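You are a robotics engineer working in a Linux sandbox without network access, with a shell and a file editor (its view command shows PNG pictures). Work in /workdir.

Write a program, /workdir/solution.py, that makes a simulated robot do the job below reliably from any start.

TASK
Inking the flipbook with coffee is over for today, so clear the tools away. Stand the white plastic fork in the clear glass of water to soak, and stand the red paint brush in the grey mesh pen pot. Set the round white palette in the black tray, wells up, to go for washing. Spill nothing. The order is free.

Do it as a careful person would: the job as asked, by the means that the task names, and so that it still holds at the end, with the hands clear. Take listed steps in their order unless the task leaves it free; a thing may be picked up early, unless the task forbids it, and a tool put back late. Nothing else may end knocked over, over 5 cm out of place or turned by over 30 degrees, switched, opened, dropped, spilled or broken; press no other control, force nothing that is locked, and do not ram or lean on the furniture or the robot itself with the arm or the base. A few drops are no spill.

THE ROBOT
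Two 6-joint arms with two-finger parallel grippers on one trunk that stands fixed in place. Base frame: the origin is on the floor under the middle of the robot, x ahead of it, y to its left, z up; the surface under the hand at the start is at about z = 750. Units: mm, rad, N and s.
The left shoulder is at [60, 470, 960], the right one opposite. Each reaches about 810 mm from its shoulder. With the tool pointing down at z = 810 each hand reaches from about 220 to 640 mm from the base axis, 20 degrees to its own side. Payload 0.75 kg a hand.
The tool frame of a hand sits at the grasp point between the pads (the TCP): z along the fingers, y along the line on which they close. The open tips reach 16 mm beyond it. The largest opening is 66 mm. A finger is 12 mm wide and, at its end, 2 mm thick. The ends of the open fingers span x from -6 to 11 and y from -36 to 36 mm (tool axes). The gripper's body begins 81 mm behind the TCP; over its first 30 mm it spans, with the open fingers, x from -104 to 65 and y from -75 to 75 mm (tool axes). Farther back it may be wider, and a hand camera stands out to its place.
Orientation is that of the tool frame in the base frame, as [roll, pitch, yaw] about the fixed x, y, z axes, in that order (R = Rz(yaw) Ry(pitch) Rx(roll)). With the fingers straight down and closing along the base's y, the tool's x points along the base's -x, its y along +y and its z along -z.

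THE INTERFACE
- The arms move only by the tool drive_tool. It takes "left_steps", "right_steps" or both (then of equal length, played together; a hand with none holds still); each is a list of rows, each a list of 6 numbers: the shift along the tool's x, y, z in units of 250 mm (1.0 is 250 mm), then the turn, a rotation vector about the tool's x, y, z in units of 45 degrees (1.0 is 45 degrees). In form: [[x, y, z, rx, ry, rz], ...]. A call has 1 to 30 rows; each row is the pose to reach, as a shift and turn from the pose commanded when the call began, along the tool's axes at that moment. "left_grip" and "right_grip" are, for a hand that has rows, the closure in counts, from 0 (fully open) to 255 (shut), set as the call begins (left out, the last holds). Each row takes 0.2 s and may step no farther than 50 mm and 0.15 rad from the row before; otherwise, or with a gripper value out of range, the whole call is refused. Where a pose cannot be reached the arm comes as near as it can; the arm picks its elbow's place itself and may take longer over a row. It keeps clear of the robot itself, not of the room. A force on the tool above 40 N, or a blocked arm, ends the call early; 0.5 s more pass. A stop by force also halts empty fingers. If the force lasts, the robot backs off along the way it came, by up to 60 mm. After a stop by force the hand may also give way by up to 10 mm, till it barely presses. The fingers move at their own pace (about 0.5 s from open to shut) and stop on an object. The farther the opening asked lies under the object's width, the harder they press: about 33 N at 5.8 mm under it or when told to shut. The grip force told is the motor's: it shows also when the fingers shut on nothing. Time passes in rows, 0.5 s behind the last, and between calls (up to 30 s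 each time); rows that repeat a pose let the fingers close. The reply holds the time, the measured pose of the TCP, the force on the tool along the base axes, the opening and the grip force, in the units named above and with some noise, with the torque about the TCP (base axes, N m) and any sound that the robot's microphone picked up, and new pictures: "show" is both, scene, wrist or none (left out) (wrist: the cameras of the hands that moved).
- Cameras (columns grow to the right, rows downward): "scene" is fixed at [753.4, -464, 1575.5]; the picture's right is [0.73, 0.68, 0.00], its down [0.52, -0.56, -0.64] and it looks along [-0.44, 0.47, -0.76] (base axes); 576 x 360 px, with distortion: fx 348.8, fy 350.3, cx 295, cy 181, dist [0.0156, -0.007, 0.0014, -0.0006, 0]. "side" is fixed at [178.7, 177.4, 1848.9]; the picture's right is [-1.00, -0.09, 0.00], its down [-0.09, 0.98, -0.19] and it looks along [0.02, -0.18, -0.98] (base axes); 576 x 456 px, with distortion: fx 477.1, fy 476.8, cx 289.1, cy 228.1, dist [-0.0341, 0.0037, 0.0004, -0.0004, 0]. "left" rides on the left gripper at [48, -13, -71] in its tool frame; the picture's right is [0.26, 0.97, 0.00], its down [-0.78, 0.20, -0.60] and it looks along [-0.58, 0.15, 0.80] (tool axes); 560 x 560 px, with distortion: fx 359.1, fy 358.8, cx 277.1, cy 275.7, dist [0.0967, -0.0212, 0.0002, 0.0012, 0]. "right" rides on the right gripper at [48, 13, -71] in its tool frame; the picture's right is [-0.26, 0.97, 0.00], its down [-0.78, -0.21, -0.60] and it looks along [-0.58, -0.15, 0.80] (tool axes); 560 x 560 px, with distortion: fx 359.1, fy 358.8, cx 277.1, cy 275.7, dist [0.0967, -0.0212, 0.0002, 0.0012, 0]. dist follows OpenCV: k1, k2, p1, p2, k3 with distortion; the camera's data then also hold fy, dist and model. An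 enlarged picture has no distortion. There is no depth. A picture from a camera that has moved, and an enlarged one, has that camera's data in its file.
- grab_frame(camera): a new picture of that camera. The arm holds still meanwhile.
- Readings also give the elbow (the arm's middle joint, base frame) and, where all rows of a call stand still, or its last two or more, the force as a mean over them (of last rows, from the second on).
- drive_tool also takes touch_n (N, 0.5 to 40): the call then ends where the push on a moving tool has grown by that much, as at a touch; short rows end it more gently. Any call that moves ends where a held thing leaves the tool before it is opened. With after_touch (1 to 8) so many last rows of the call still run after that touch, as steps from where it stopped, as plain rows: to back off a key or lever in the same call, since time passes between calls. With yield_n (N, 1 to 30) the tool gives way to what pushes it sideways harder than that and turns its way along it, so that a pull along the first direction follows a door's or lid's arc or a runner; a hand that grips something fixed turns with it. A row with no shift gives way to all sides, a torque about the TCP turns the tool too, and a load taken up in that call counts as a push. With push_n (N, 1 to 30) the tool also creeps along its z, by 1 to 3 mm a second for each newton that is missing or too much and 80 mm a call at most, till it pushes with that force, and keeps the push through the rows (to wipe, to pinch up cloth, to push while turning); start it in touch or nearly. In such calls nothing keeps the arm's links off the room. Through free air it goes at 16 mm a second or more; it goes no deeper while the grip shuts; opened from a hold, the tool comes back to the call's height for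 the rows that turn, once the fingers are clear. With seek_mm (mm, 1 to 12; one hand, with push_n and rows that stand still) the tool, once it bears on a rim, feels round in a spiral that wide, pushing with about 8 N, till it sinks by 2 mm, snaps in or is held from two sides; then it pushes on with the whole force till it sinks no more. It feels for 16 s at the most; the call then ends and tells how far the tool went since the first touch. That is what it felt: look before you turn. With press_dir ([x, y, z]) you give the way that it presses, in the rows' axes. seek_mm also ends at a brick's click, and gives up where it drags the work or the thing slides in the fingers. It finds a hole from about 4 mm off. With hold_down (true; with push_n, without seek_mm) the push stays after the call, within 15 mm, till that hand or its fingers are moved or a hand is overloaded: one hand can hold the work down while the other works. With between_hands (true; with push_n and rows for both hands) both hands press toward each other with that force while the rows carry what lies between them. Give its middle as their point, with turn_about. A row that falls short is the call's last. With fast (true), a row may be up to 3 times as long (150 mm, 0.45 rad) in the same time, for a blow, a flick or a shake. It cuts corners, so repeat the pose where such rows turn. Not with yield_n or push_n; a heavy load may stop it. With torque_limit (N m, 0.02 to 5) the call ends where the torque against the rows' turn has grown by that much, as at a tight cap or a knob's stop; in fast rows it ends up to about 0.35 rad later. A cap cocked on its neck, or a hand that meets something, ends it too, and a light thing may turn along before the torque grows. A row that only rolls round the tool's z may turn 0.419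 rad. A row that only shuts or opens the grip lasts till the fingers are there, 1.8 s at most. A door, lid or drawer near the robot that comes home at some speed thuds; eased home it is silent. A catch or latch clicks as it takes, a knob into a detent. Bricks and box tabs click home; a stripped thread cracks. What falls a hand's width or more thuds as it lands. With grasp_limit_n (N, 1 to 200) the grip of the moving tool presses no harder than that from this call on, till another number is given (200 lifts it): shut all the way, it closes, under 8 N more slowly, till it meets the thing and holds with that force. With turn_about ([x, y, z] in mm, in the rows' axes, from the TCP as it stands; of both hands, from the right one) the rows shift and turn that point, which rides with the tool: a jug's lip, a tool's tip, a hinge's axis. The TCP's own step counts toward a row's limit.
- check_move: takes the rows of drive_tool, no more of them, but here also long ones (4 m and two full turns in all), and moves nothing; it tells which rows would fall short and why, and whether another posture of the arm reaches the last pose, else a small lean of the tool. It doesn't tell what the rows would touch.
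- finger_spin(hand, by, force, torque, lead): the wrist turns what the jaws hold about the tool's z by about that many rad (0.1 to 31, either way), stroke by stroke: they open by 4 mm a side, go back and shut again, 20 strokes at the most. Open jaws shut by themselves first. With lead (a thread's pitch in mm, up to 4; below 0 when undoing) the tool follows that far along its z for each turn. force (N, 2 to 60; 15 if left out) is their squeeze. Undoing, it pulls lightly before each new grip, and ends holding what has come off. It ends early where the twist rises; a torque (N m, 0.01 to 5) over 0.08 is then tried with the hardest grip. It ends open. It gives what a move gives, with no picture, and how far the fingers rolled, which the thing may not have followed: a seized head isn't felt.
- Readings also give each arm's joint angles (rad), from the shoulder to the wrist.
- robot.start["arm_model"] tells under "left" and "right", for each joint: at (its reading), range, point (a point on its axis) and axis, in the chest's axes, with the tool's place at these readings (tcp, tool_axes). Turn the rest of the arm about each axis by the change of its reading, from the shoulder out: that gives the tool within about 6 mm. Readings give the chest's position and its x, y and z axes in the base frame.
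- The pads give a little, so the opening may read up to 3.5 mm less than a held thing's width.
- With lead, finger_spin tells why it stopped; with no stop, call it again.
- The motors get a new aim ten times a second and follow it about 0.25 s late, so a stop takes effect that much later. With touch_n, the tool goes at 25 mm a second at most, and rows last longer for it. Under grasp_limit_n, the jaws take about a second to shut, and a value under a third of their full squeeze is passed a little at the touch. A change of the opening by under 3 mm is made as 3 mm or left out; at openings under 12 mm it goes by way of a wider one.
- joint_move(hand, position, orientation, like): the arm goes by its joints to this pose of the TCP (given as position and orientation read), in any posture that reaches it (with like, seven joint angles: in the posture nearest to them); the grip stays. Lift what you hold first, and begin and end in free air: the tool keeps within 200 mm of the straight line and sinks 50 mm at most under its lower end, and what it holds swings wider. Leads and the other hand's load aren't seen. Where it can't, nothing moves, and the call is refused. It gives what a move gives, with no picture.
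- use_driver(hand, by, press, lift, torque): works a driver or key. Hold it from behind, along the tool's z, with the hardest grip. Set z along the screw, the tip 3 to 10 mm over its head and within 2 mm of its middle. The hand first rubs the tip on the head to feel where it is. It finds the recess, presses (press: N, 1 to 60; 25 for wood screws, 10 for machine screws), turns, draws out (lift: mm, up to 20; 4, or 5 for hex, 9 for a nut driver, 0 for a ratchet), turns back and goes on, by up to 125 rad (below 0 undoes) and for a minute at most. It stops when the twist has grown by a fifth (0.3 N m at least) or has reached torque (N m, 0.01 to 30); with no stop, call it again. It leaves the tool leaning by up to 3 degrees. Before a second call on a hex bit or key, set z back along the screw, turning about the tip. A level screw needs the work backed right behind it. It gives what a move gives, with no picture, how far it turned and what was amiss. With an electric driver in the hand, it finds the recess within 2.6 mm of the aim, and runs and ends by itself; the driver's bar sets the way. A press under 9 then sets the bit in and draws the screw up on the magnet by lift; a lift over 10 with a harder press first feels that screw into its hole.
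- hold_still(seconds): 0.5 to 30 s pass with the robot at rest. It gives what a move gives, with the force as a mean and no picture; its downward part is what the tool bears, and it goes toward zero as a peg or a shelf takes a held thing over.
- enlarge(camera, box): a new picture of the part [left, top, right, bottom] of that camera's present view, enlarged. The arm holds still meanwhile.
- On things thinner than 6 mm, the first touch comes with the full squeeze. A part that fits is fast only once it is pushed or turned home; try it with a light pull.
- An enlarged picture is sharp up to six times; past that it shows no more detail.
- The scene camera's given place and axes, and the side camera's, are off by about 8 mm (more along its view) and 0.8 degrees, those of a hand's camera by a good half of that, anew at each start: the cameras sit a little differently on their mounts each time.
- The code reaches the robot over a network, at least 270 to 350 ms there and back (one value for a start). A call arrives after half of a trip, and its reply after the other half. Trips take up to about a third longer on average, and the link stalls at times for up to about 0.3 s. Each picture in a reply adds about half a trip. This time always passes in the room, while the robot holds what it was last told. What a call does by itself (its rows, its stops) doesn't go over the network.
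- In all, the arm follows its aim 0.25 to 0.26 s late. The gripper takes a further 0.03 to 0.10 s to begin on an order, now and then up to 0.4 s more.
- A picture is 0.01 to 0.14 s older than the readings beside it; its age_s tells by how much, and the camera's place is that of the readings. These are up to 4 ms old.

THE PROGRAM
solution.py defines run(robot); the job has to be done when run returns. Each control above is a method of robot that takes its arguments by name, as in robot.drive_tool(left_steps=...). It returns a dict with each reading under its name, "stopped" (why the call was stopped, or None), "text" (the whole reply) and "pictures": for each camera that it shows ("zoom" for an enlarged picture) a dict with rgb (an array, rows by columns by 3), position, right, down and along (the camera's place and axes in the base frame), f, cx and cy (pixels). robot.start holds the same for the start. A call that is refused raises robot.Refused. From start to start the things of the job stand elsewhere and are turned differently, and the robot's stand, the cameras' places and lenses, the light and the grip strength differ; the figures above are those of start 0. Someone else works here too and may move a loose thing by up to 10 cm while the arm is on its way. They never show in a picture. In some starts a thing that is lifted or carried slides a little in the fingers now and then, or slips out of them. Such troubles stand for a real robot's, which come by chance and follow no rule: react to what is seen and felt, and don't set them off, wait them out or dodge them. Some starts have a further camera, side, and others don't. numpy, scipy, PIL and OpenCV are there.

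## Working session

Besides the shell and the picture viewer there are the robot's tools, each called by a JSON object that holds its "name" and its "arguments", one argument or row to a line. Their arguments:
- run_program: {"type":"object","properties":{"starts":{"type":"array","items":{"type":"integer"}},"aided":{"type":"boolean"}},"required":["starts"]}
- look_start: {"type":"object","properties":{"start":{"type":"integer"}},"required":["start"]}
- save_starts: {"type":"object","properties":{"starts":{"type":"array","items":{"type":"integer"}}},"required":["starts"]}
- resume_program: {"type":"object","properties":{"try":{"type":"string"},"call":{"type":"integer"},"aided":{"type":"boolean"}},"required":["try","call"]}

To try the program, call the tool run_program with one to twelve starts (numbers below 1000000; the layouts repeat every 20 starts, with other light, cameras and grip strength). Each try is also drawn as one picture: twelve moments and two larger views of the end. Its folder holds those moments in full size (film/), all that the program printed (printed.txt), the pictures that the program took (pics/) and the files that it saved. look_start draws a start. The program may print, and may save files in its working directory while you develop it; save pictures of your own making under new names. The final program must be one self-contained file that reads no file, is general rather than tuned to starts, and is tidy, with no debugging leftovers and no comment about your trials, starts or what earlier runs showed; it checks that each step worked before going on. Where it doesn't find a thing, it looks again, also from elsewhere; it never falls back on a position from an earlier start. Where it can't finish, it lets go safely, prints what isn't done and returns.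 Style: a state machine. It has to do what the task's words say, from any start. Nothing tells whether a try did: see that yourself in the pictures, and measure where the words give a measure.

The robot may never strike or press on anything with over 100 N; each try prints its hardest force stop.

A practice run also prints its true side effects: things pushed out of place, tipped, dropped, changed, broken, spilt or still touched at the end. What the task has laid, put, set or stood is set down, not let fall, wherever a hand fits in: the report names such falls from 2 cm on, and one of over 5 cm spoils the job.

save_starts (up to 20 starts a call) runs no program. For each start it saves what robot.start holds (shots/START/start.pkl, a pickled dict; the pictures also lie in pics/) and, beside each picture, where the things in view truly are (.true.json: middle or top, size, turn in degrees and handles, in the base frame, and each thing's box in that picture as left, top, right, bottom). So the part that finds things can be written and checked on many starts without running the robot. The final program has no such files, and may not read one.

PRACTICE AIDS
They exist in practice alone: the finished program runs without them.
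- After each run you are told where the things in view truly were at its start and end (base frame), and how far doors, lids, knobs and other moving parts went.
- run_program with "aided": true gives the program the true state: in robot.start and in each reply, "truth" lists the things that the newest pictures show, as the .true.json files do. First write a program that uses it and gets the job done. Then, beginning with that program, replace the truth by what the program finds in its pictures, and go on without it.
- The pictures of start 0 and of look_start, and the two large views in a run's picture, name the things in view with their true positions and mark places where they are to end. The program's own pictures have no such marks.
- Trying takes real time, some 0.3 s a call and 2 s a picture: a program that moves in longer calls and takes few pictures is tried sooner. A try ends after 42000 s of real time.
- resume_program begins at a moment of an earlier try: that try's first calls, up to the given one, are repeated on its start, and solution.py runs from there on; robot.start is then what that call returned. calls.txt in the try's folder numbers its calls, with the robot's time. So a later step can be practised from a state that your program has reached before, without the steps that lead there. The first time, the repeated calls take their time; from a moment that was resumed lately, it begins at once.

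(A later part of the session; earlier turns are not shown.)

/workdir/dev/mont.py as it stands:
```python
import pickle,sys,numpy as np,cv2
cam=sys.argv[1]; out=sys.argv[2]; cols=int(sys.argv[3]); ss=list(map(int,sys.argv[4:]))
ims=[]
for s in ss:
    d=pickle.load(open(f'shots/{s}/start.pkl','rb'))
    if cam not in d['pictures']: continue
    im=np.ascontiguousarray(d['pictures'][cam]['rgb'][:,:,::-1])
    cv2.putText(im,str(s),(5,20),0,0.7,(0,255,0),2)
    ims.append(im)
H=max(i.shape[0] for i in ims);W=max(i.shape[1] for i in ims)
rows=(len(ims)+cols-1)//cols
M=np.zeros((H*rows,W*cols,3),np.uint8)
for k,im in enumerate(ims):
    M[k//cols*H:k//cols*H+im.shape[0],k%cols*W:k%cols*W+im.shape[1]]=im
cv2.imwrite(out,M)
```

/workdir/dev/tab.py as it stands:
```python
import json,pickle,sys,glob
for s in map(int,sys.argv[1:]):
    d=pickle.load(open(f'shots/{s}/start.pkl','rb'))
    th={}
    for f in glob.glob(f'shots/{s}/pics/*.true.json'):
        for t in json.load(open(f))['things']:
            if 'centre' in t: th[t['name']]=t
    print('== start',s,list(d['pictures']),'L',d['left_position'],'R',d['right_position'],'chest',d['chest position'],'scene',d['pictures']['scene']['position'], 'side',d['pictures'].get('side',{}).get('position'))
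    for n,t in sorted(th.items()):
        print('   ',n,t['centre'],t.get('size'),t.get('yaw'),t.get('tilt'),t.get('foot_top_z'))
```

View /workdir/dev/m1.png

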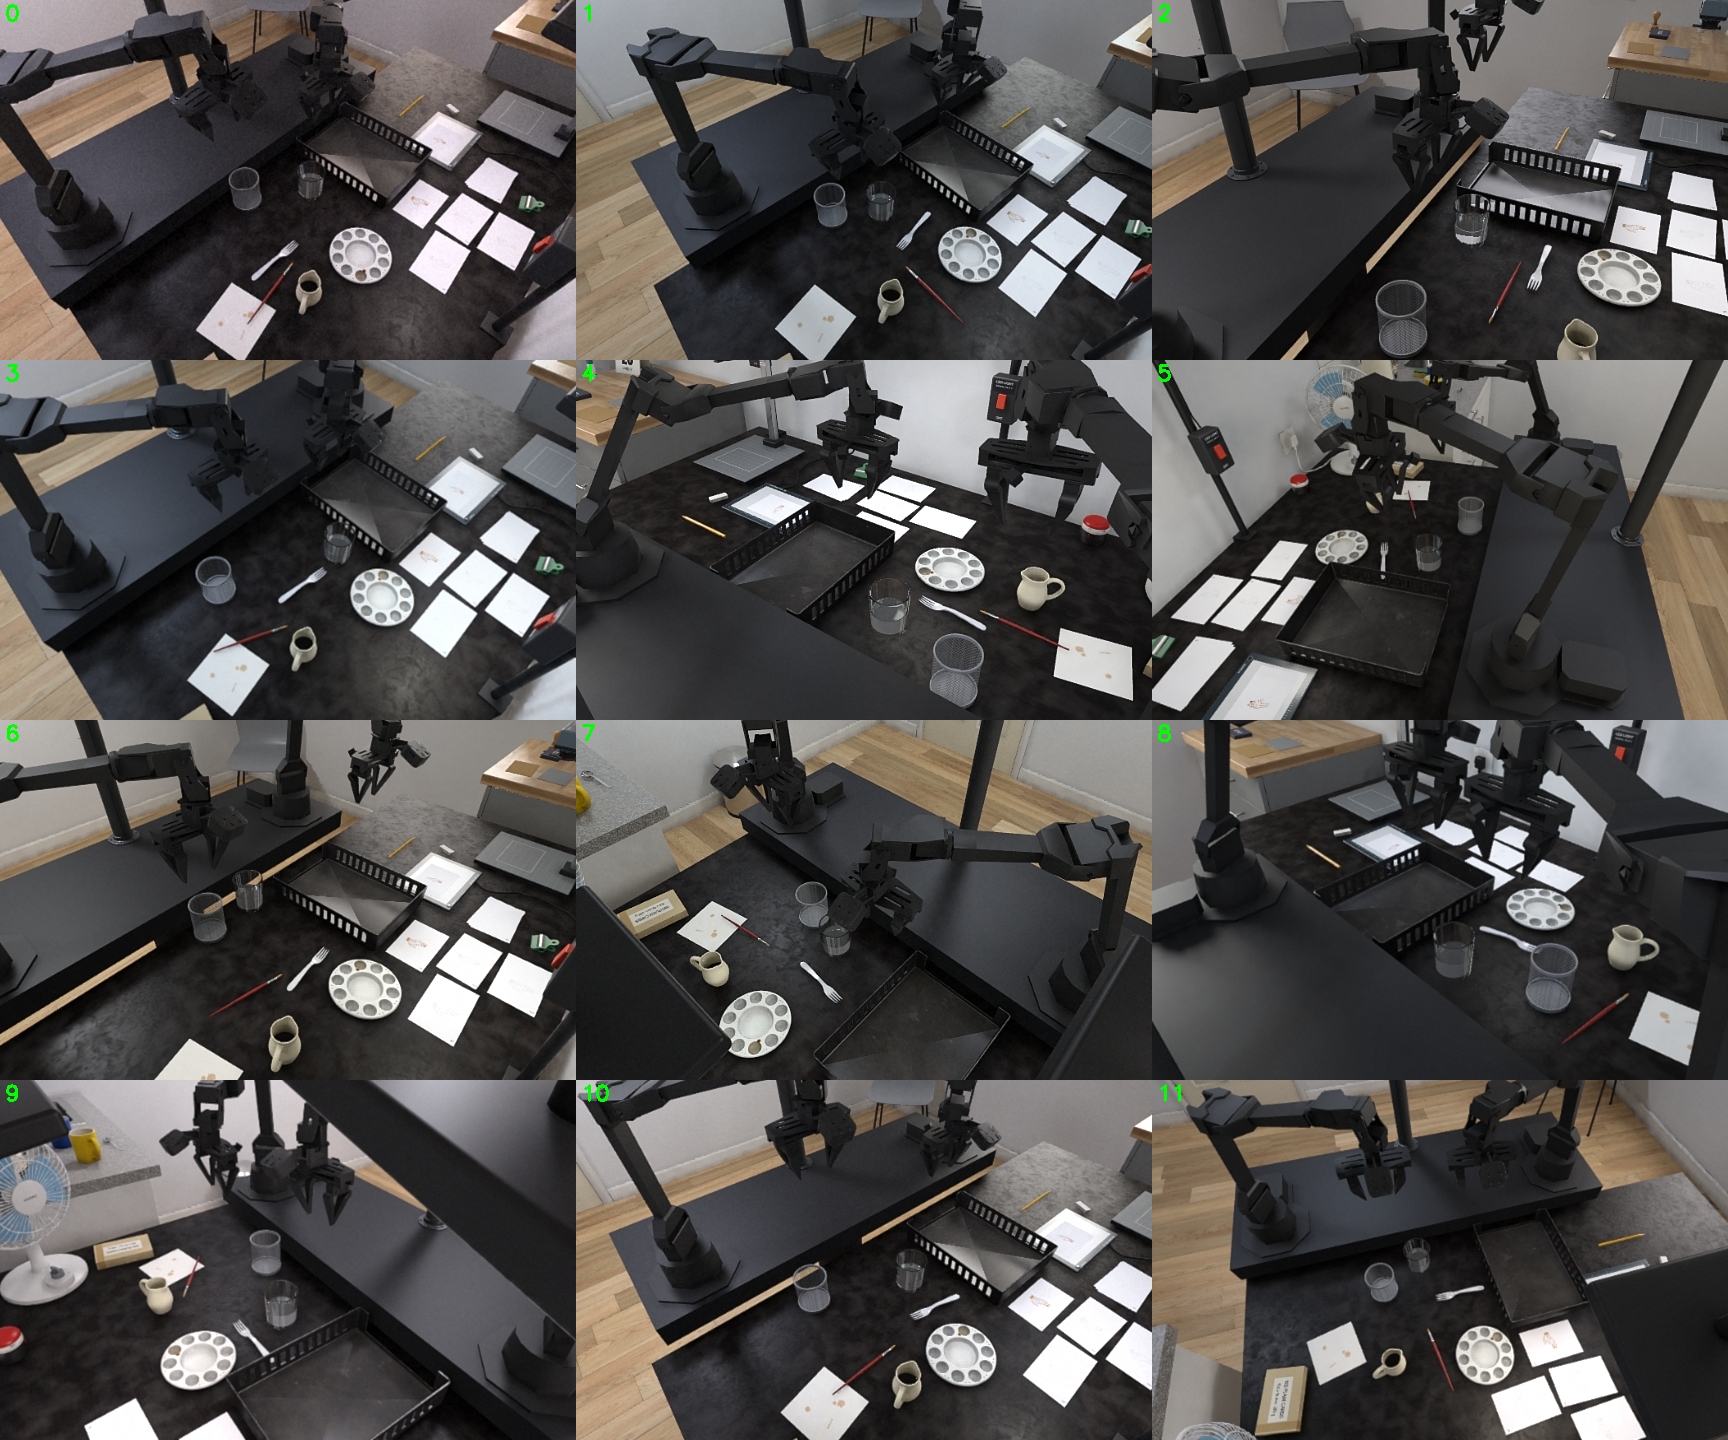

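View /workdir/dev/m3.png

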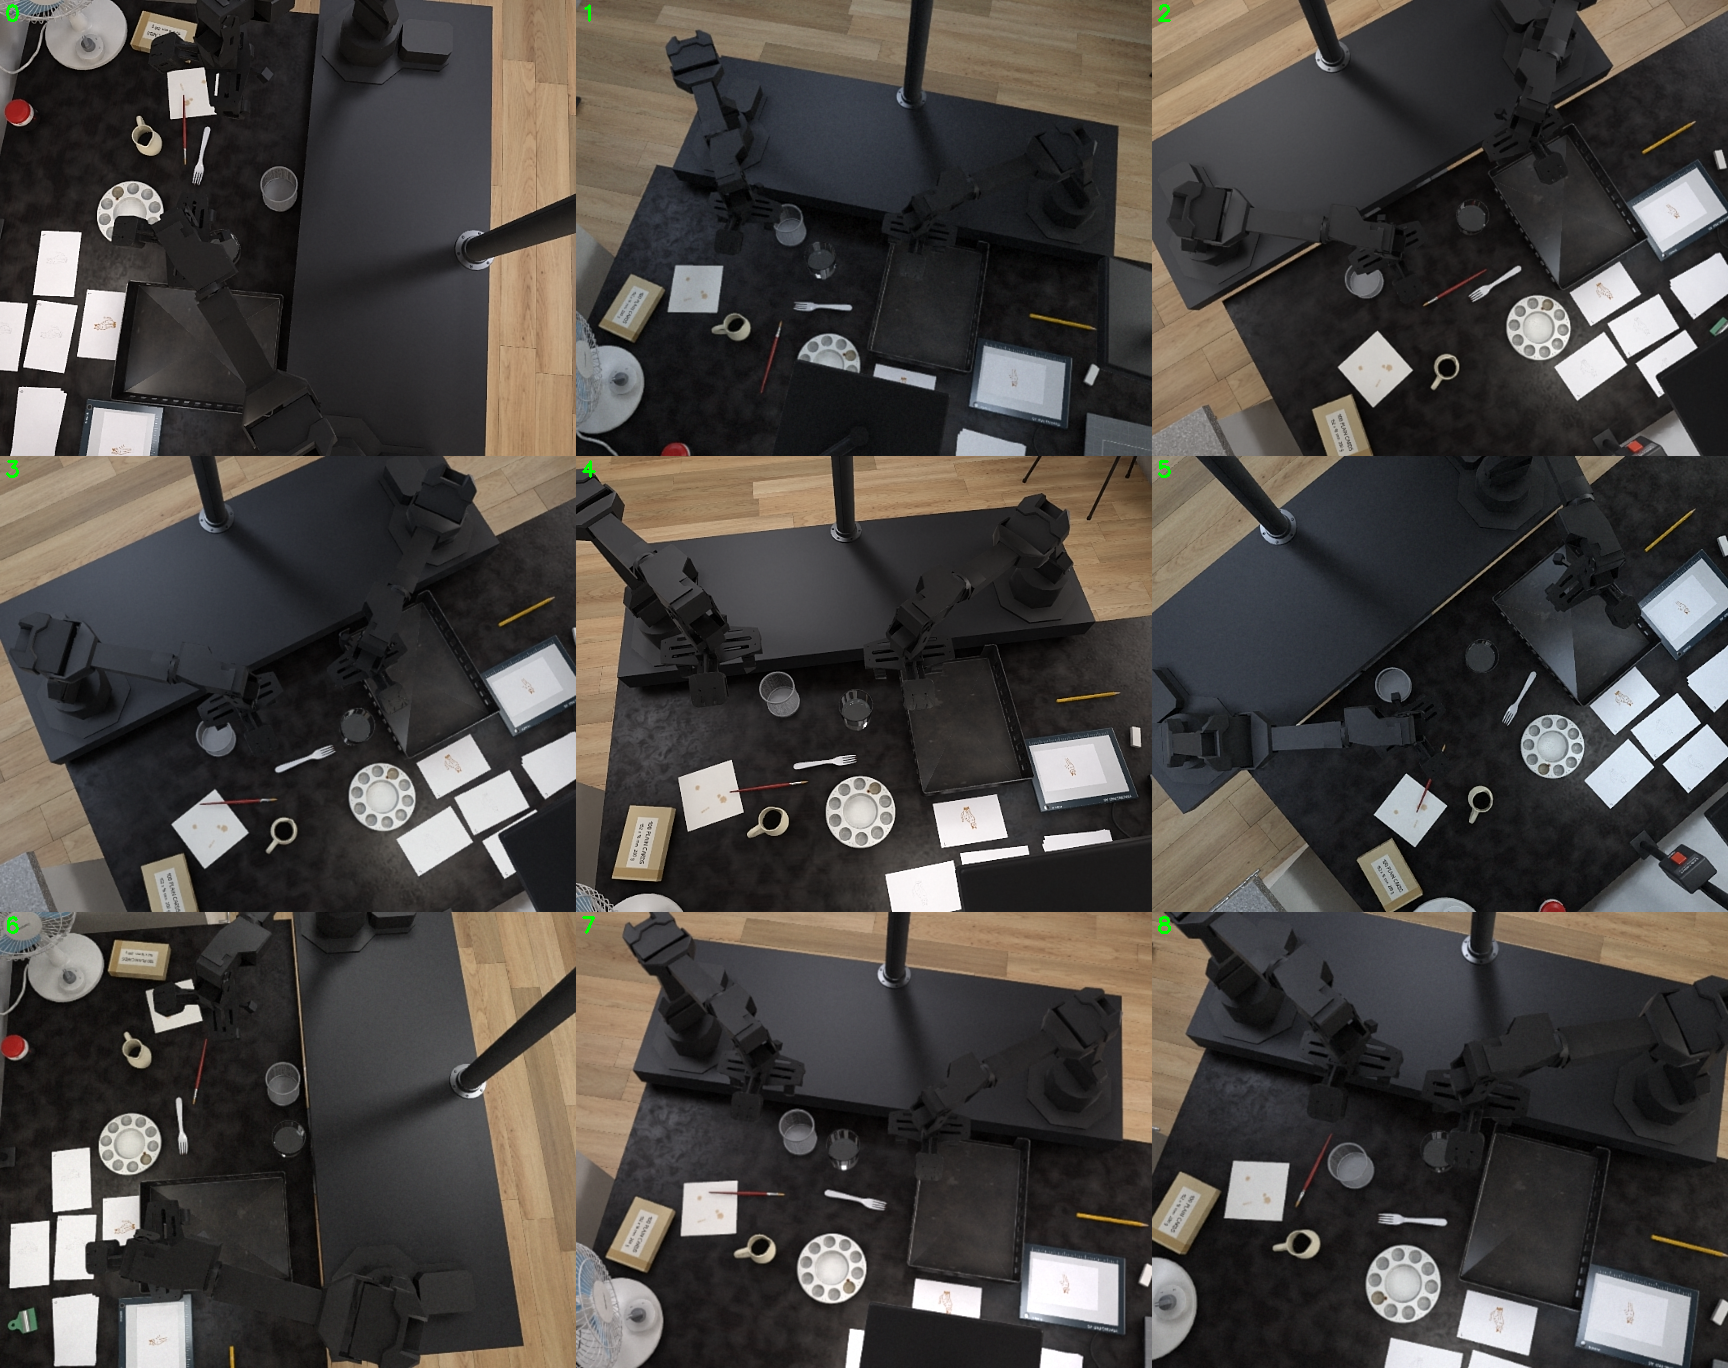

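{"name": "save_starts", "arguments": {
  "starts": [20,21,22,23,24,25,26,27,28,29,30,31,32,33,34,35,36,37,38,39]
}}

```text
shots/20: start.pkl, pics/000_scene.true.json, pics/000_right.true.json, pics/000_left.true.json, pics/000_side.true.json
shots/21: start.pkl, pics/000_scene.true.json, pics/000_right.true.json, pics/000_left.true.json, pics/000_side.true.json
shots/22: start.pkl, pics/000_scene.true.json, pics/000_right.true.json, pics/000_left.true.json, pics/000_side.true.json
shots/23: start.pkl, pics/000_scene.true.json, pics/000_right.true.json, pics/000_left.true.json, pics/000_side.true.json
shots/24: start.pkl, pics/000_scene.true.json, pics/000_right.true.json, pics/000_left.true.json, pics/000_side.true.json
shots/25: start.pkl, pics/000_scene.true.json, pics/000_right.true.json, pics/000_left.true.json, pics/000_side.true.json
shots/26: start.pkl, pics/000_scene.true.json, pics/000_right.true.json, pics/000_left.true.json, pics/000_side.true.json
shots/27: start.pkl, pics/000_scene.true.json, pics/000_right.true.json, pics/000_left.true.json, pics/000_side.true.json
shots/28: start.pkl, pics/000_scene.true.json, pics/000_right.true.json, pics/000_left.true.json, pics/000_side.true.json
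shots/29: start.pkl, pics/000_scene.true.json, pics/000_right.true.json, pics/000_left.true.json, pics/000_side.true.json
shots/30: start.pkl, pics/000_scene.true.json, pics/000_right.true.json, pics/000_left.true.json, pics/000_side.true.json
shots/31: start.pkl, pics/000_scene.true.json, pics/000_right.true.json, pics/000_left.true.json, pics/000_side.true.json
shots/32: start.pkl, pics/000_scene.true.json, pics/000_right.true.json, pics/000_left.true.json, pics/000_side.true.json
shots/33: start.pkl, pics/000_scene.true.json, pics/000_right.true.json, pics/000_left.true.json, pics/000_side.true.json
shots/34: start.pkl, pics/000_scene.true.json, pics/000_right.true.json, pics/000_left.true.json, pics/000_side.true.json
shots/35: start.pkl, pics/000_scene.true.json, pics/000_right.true.json, pics/000_left.true.json, pics/000_side.true.json
shots/36: start.pkl, pics/000_scene.true.json, pics/000_right.true.json, pics/000_left.true.json, pics/000_side.true.json
shots/37: start.pkl, pics/000_scene.true.json, pics/000_right.true.json, pics/000_left.true.json, pics/000_side.true.json
shots/38: start.pkl, pics/000_scene.true.json, pics/000_right.true.json, pics/000_left.true.json, pics/000_side.true.json
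shots/39: start.pkl, pics/000_scene.true.json, pics/000_right.true.json, pics/000_left.true.json, pics/000_side.true.json
```

```bash
cd /workdir; python3 dev/tab.py $(seq 20 39) | grep '=='; python3 dev/tab.py 20 21 22 | grep -v '=='; python3 dev/mont.py right dev/m4.png 3 1 2 3 4 5 9
```

```text
== start 20 ['scene', 'right', 'left', 'side'] L [280.0, 76.9, 1085.3] R [357.0, -218.4, 1034.2] chest [0.0, -0.1, 960.0] scene [-230.2 -426.5 1552.9] side [ 521.   -79.8 1835.2]
== start 21 ['scene', 'right', 'left', 'side'] L [283.5, 63.0, 1067.6] R [315.8, -275.2, 1155.6] chest [0.3, 0.0, 960.0] scene [ 841.8 -128.1 1701.3] side [ 217.2   48.6 1874.1]
== start 22 ['scene', 'right', 'left', 'side'] L [312.9, 166.1, 1073.4] R [329.8, -128.3, 1033.5] chest [-0.0, 0.1, 960.0] scene [ 766.  -572.2 1995.1] side [ 274.    43.4 1880.4]
== start 23 ['scene', 'right', 'left', 'side'] L [344.1, 84.1, 1032.7] R [320.5, -149.2, 1034.2] chest [-0.0, 0.2, 960.1] scene [ 822.6 -580.4 1428.8] side [ 703.6  -65.4 1778.2]
== start 24 ['scene', 'right', 'left', 'side'] L [350.3, 51.2, 1032.5] R [361.9, -261.0, 1097.3] chest [-0.2, 0.0, 960.1] scene [  25.7 -984.9 2218.2] side [ 472.7 -141.9 2165.6]
== start 25 ['scene', 'right', 'left', 'side'] L [317.9, 272.0, 1094.0] R [351.6, -42.5, 1032.3] chest [0.1, -0.1, 960.0] scene [ 630.8 -527.6 1491.2] side [ 285.6  269.1 2219.8]
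== start 26 ['scene', 'right', 'left', 'side'] L [344.7, 236.5, 1087.2] R [280.3, -72.1, 1072.0] chest [-0.1, -0.0, 960.2] scene [ 586.  -525.  1525.3] side [ 364.1  356.4 1815.5]
== start 27 ['scene', 'right', 'left', 'side'] L [274.7, 94.0, 1083.8] R [351.5, -227.6, 1078.6] chest [-0.1, -0.1, 960.0] scene [ 743.2 -598.4 1472.7] side [ 303.8   87.6 1849.8]
== start 28 ['scene', 'right', 'left', 'side'] L [270.6, 105.7, 1096.0] R [321.4, -147.7, 1033.9] chest [0.1, -0.0, 960.1] scene [ 575.5 -382.4 1657.2] side [ 386.4  473.1 2093.8]
== start 29 ['scene', 'right', 'left', 'side'] L [279.2, 80.1, 1066.2] R [315.2, -161.3, 1096.9] chest [0.2, -0.1, 960.0] scene [ 592.5 -467.4 1673.6] side [ 519.1  177.  1826.8]
== start 30 ['scene', 'right', 'left', 'side'] L [350.6, 52.3, 1032.6] R [370.1, -195.5, 1034.4] chest [0.1, 0.1, 959.9] scene [ 562.7 -498.3 1672.6] side [ 499.2  333.4 2130.1]
== start 31 ['scene', 'right', 'left', 'side'] L [329.9, 129.0, 1033.9] R [318.2, -155.8, 1034.7] chest [0.1, -0.0, 959.9] scene [ 773.9 -506.8 1421.3] side [  59.6  -89.  1756.8]
== start 32 ['scene', 'right', 'left', 'side'] L [277.8, 83.7, 1074.9] R [392.6, -297.9, 1058.3] chest [-0.1, -0.1, 959.9] scene [ -82.7 -407.7 1623.8] side [ 514.5   97.6 1813. ]
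== start 33 ['scene', 'right', 'left', 'side'] L [286.1, 46.6, 1067.9] R [361.9, -209.8, 1034.1] chest [0.1, -0.0, 959.9] scene [-132.2 -301.7 1652.4] side [ 624.3   17.  1795.7]
== start 34 ['scene', 'right', 'left', 'side'] L [277.2, 87.5, 1080.7] R [312.3, -167.1, 1058.2] chest [0.1, 0.1, 960.1] scene [ 761.5 -604.7 1410.3] side [ 707.4  168.  2105.8]
== start 35 ['scene', 'right', 'left', 'side'] L [346.7, 233.8, 1035.0] R [275.6, -91.7, 1088.4] chest [-0.1, 0.1, 960.1] scene [ 510.4 -457.1 1661.2] side [ 532.6   72.6 2201.9]
== start 36 ['scene', 'right', 'left', 'side'] L [363.0, 208.8, 1034.1] R [281.2, -70.8, 1060.8] chest [-0.1, -0.0, 960.1] scene [ 862.7 -103.1 1670. ] side [ 439.6  360.5 1800.7]
== start 37 ['scene', 'right', 'left', 'side'] L [353.9, 22.0, 1032.0] R [360.4, -359.3, 1065.7] chest [0.1, -0.2, 960.0] scene [-131.  -397.7 1628.8] side [ 532.4  -55.9 1823.6]
== start 38 ['scene', 'right', 'left', 'side'] L [359.0, 214.9, 1034.1] R [279.2, -77.7, 1094.4] chest [-0.1, 0.1, 960.0] scene [ 470.2 -347.  1728.5] side [ 533.5  385.5 2235.6]
== start 39 ['scene', 'right', 'left', 'side'] L [279.5, 76.4, 1087.3] R [268.9, -108.2, 1089.0] chest [-0.1, 0.0, 959.9] scene [ 755.3 -374.  1578.8] side [ 621.7  179.9 1762. ]
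    card tray [370.0, 260.0, 782.0] [255.0, 345.0, 65.0] -90.0 0 [750.0, 815.0]
    paint brush [481.0, -248.0, 754.0] [185.0, 7.0, 7.0] -81.0 0 [749.0, 758.0]
    paint palette [579.0, -25.0, 757.0] [159.0, 159.0, 14.0] 91.0 0 [750.0, 764.0]
    paper napkin [470.0, -350.0, 750.0] None None None None
    pen pot [231.0, -105.0, 799.0] [80.0, 80.0, 98.0] -78.0 0 [750.0, 848.0]
    rinsing glass [343.0, 46.0, 796.0] [80.0, 78.0, 92.0] -55.0 0 [750.0, 842.0]
    small coffee jug [560.0, -210.0, 790.0] [92.0, 60.0, 80.0] -65.0 0 [750.0, 830.0]
    stained plastic fork [429.0, -185.0, 756.0] [152.0, 22.0, 12.0] -94.0 0 [750.0, 762.0]
    wrapped pack of cards [560.0, -490.0, 762.0] [153.0, 97.0, 24.0] -10.0 0 [750.0, 774.0]
    card tray [370.0, 160.0, 782.0] [255.0, 345.0, 65.0] -90.0 0 [750.0, 815.0]
    paint brush [598.0, -201.0, 753.0] [185.0, 7.0, 7.0] 0.0 1 [748.0, 759.0]
    paint palette [590.0, -55.0, 757.0] [159.0, 159.0, 14.0] -90.0 0 [750.0, 764.0]
    pen pot [259.0, -245.0, 799.0] [80.0, 80.0, 98.0] -77.0 0 [750.0, 848.0]
    rinsing glass [339.0, -135.0, 796.0] [80.0, 78.0, 92.0] -80.0 0 [750.0, 842.0]
    small coffee jug [560.0, -310.0, 790.0] [92.0, 60.0, 80.0] -65.0 0 [750.0, 830.0]
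    stained plastic fork [445.0, -107.0, 756.0] [152.0, 22.0, 12.0] 101.0 0 [750.0, 762.0]
    card tray [420.0, 310.0, 782.0] [255.0, 345.0, 65.0] -90.0 0 [750.0, 815.0]
    paint brush [450.0, -30.0, 753.0] [185.0, 7.0, 7.0] 89.0 1 [748.0, 759.0]
    paint palette [640.0, 96.0, 757.0] [159.0, 159.0, 14.0] -90.0 0 [750.0, 764.0]
    paper napkin [520.0, -300.0, 750.0] None None None None
    pen pot [325.0, -212.0, 799.0] [80.0, 80.0, 98.0] -149.0 0 [750.0, 848.0]
    rinsing glass [327.0, 90.0, 796.0] [80.0, 78.0, 92.0] 170.0 0 [750.0, 842.0]
    small coffee jug [610.0, -160.0, 790.0] [92.0, 60.0, 80.0] -65.0 0 [750.0, 830.0]
    stained plastic fork [492.0, 63.0, 756.0] [152.0, 22.0, 12.0] 91.0 0 [750.0, 762.0]
```

View /workdir/dev/m4.png

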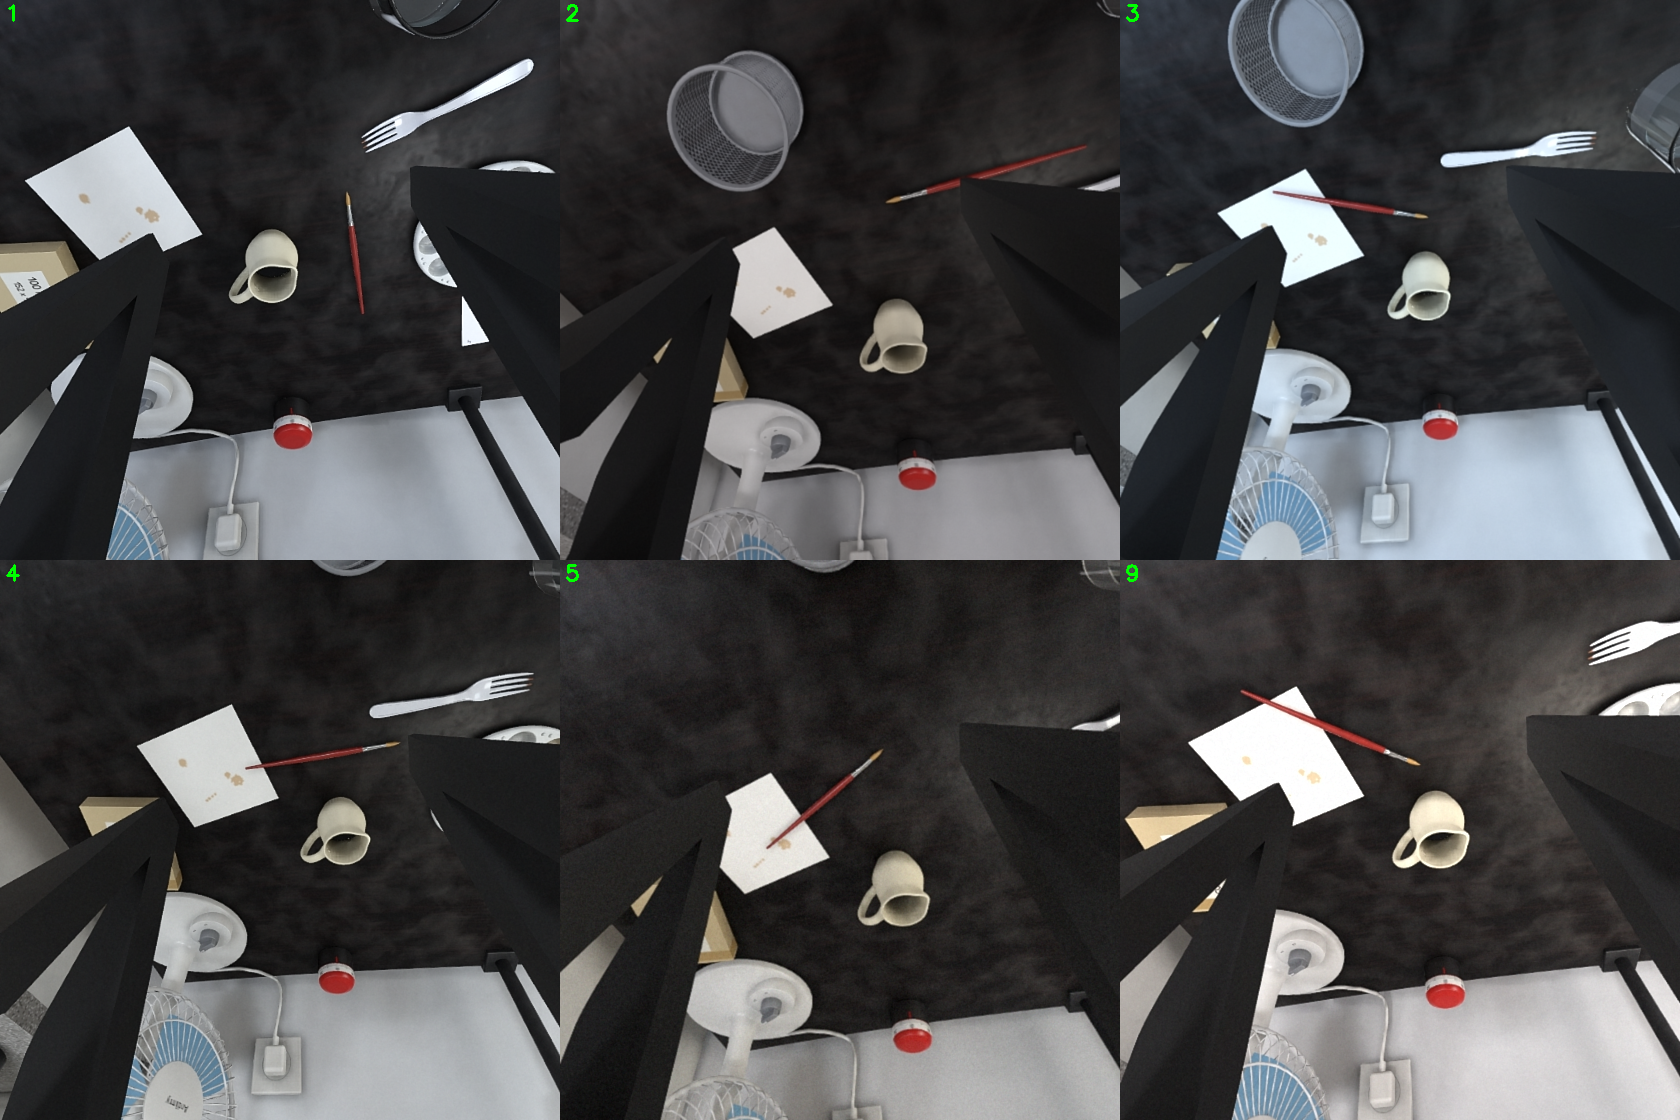

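```bash
cd /workdir
cat > solution.py <<'E'
import numpy as np, cv2
from scipy.spatial.transform import Rotation as Rot

def proj(p, X):
    d = np.asarray(X, float) - p['position']
    z = d @ p['along']
    return np.array([p['cx'] + p['f'] * (d @ p['right']) / z, p['cy'] + p['f'] * (d @ p['down']) / z])

def run(robot):
    th = {t['name']: t for t in robot.start['truth'] if 'centre' in t}
    print(robot.start['truth'])
    for cam in ('scene', 'side'):
        p = robot.start['pictures'][cam]
        for n in ('paint palette', 'stained plastic fork', 'rinsing glass', 'pen pot', 'paint brush', 'card tray'):
            u = proj(p, th[n]['centre'])
            h = 48 if n != 'card tray' else 120
            box = [max(0, int(u[0] - h)), max(0, int(u[1] - h)), int(min(u[0] + h, 575)), int(min(u[1] + h, p['rgb'].shape[0]-1))]
            r = robot.enlarge(camera=cam, box=box)
            z = r['pictures']['zoom']
            print(cam, n, box, {k: (v.shape if k == 'rgb' else v) for k, v in z.items()})
    print(r['text']); print(r.keys())
E
```

```text
(no output)
```

{"name": "run_program", "arguments": {
  "starts": [4],
  "aided": true
}}

```text
start 4: the program ran to its end; ended at 6 s after 12 calls; force stops 0; side effects: none; picture: runs/003_start4/film.png
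truly, at the start (base frame, mm): stained plastic fork middle [430.0, -126.0, 756.0], turned -90.0 degrees; rinsing glass middle [327.0, -38.0, 796.0], turned 36.0 degrees; paint palette middle [553.0, -57.0, 757.0], turned -77.0 degrees; card tray top [370.0, 210.0, 754.0], turned -90.0 degrees; paint brush middle [470.0, -263.0, 753.0], turned -90.0 degrees; pen pot middle [261.0, -216.0, 799.0], turned 118.0 degrees; card tray middle [370.0, 210.0, 782.0], turned -90.0 degrees; small coffee jug middle [560.0, -260.0, 790.0], turned -65.0 degrees; paper napkin middle [470.0, -400.0, 750.0], its own corners [[393.0, -350.0, 750.0], [420.0, -477.0, 750.0], [547.0, -450.0, 751.0], [520.0, -323.0, 751.0]], 100% lying open; finished card middle [606.0, 187.0, 750.0], its own corners [[557.0, 263.0, 750.0], [558.0, 111.0, 750.0], [655.0, 111.0, 750.0], [653.0, 264.0, 750.0]], 100% lying open
truly, at the end (base frame, mm): stained plastic fork middle [430.0, -126.0, 756.0], turned -90.0 degrees; rinsing glass middle [327.0, -38.0, 796.0], turned 36.0 degrees; paint palette middle [553.0, -57.0, 757.0], turned -77.0 degrees; card tray top [370.0, 210.0, 754.0], turned -90.0 degrees; paint brush middle [470.0, -263.0, 753.0], turned -90.0 degrees; pen pot middle [261.0, -216.0, 799.0], turned 118.0 degrees; card tray middle [370.0, 210.0, 782.0], turned -90.0 degrees; small coffee jug middle [560.0, -260.0, 790.0], turned -65.0 degrees; paper napkin middle [470.0, -400.0, 750.0], its own corners [[393.0, -350.0, 750.0], [420.0, -477.0, 750.0], [547.0, -450.0, 751.0], [520.0, -323.0, 751.0]], 100% lying open; finished card middle [606.0, 187.0, 750.0], its own corners [[557.0, 263.0, 750.0], [558.0, 111.0, 750.0], [655.0, 111.0, 750.0], [653.0, 264.0, 750.0]], 100% lying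 open
 3)}
scene paint brush [397, 222, 493, 318] {'position': array([-265.6, -411. , 1446.9]), 'right': array([ 0.5708, -0.8211,  0.    ]), 'down': array([-0.4676, -0.3251, -0.822 ]), 'along': array([ 0.6749,  0.4692, -0.5695]), 'f': 1817.4, 'cx': -274.6, 'cy': -152.7, 'age_s': 0.099, 'rgb': (358, 576, 3)}
scene card tray [110, 81, 350, 321] {'position': array([-265.6, -411. , 1446.9]), 'right': array([ 0.5708, -0.8211,  0.    ]), 'down': array([-0.4676, -0.3251, -0.822 ]), 'along': array([ 0.6749,  0.4692, -0.5695]), 'f': 726.6, 'cx': 385.2, 'cy': 149.4, 'age_s': 0.046, 'rgb': (358, 576, 3)}
side paint palette [238, 303, 334, 399] {'position': array([ 679.9,  -65.9, 1755.9]), 'right': array([0.1248, 0.9922, 0.    ]), 'down': array([ 0.9101, -0.1145, -0.3984]), 'along': array([-0.3952,  0.0497, -0.9172]), 'f': 1983.0, 'cx': 302.4, 'cy': -351.9, 'age_s': 0.071, 'rgb': (454, 576, 3)}
side stained plastic fork [203, 254, 299, 350] {'position': array([ 679.9,  -65.9, 1755.9]), 'right': array([0.1248, 0.9922, 0.    ]), 'down': array([ 0.9101, -0.1145, -0.3984]), 'along': array([-0.3952,  0.0497, -0.9172]), 'f': 1991.4, 'cx': 468.1, 'cy': -122.2, 'age_s': 0.074, 'rgb': (454, 576, 3)}
side rinsing glass [234, 204, 330, 300] {'position': array([ 679.9,  -65.9, 1755.9]), 'right': array([0.1248, 0.9922, 0.    ]), 'down': array([ 0.9101, -0.1145, -0.3984]), 'along': array([-0.3952,  0.0497, -0.9172]), 'f': 1998.2, 'cx': 321.4, 'cy': 113.8, 'age_s': 0.097, 'rgb': (454, 576, 3)}
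side pen pot [158, 187, 254, 283] {'position': array([ 679.9,  -65.9, 1755.9]), 'right': array([0.1248, 0.9922, 0.    ]), 'down': array([ 0.9101, -0.1145, -0.3984]), 'along': array([-0.3952,  0.0497, -0.9172]), 'f': 1993.1, 'cx': 680.5, 'cy': 194.5, 'age_s': 0.1, 'rgb': (454, 576, 3)}
side paint brush [146, 278, 242, 374] {'position': array([ 679.9,  -65.9, 1755.9]), 'right': array([0.1248, 0.9922, 0.    ]), 'down': array([ 0.9101, -0.1145, -0.3984]), 'along': array([-0.3952,  0.0497, -0.9172]), 'f': 1979.6, 'cx': 735.5, 'cy': -233.9, 'age_s': 0.06, 'rgb': (454, 576, 3)}
side card tray [265, 138, 505, 378] {'position': array([ 679.9,  -65.9, 1755.9]), 'right': array([0.1248, 0.9922, 0.    ]), 'down': array([ 0.9101, -0.1145, -0.3984]), 'along': array([-0.3952,  0.0497, -0.9172]), 'f': 790.5, 'cx': 106.0, 'cy': 170.4, 'age_s': 0.057, 'rgb': (454, 576, 3)}
1.87 times; it has an f, cx and cy of its own
dict_keys(['stopped', 'text', '1.87 times; it has an f, cx and cy of its own', 'truth', 'pictures'])
```

```bash
cd /workdir; ls runs/003_start4 runs/003_start4/pics; cat runs/003_start4/calls.txt | head; cat > dev/grid.py <<'E'
import sys,numpy as np,cv2,os
out=sys.argv[1]; cols=int(sys.argv[2]); sc=float(sys.argv[3])
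ims=[]
for f in sys.argv[4:]:
    im=cv2.imread(f)
    if sc!=1: im=cv2.resize(im,None,fx=sc,fy=sc,interpolation=cv2.INTER_AREA)
    cv2.putText(im,os.path.basename(f)[:-4],(5,16),0,0.5,(0,255,0),1)
    ims.append(im)
H=max(i.shape[0] for i in ims);W=max(i.shape[1] for i in ims)
rows=(len(ims)+cols-1)//cols
M=np.zeros((H*rows,W*cols,3),np.uint8)
for k,im in enumerate(ims):
    M[k//cols*H:k//cols*H+im.shape[0],k%cols*W:k%cols*W+im.shape[1]]=im
cv2.imwrite(out,M)
E
python3 dev/grid.py dev/g.png 3 1 $(ls runs/003_start4/pics/*zoom*.png)
```

```text
runs/003_start4:
calls.txt
film
film.png
pics
printed.txt
solution.py

runs/003_start4/pics:
000_left.json
000_left.png
000_right.json
000_right.png
000_scene.json
000_scene.png
000_side.json
000_side.png
001_zoom.json
001_zoom.png
002_zoom.json
002_zoom.png
003_zoom.json
003_zoom.png
004_zoom.json
004_zoom.png
005_zoom.json
005_zoom.png
006_zoom.json
006_zoom.png
007_zoom.json
007_zoom.png
008_zoom.json
008_zoom.png
009_zoom.json
009_zoom.png
010_zoom.json
010_zoom.png
011_zoom.json
011_zoom.png
013_zoom.json
013_zoom.png
1 0.2 s enlarge
2 0.7 s enlarge
3 1.1 s enlarge
4 1.6 s enlarge
5 2.1 s enlarge
6 2.6 s enlarge
7 3.0 s enlarge
8 3.5 s enlarge
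9 4.0 s enlarge
10 4.5 s enlarge
```

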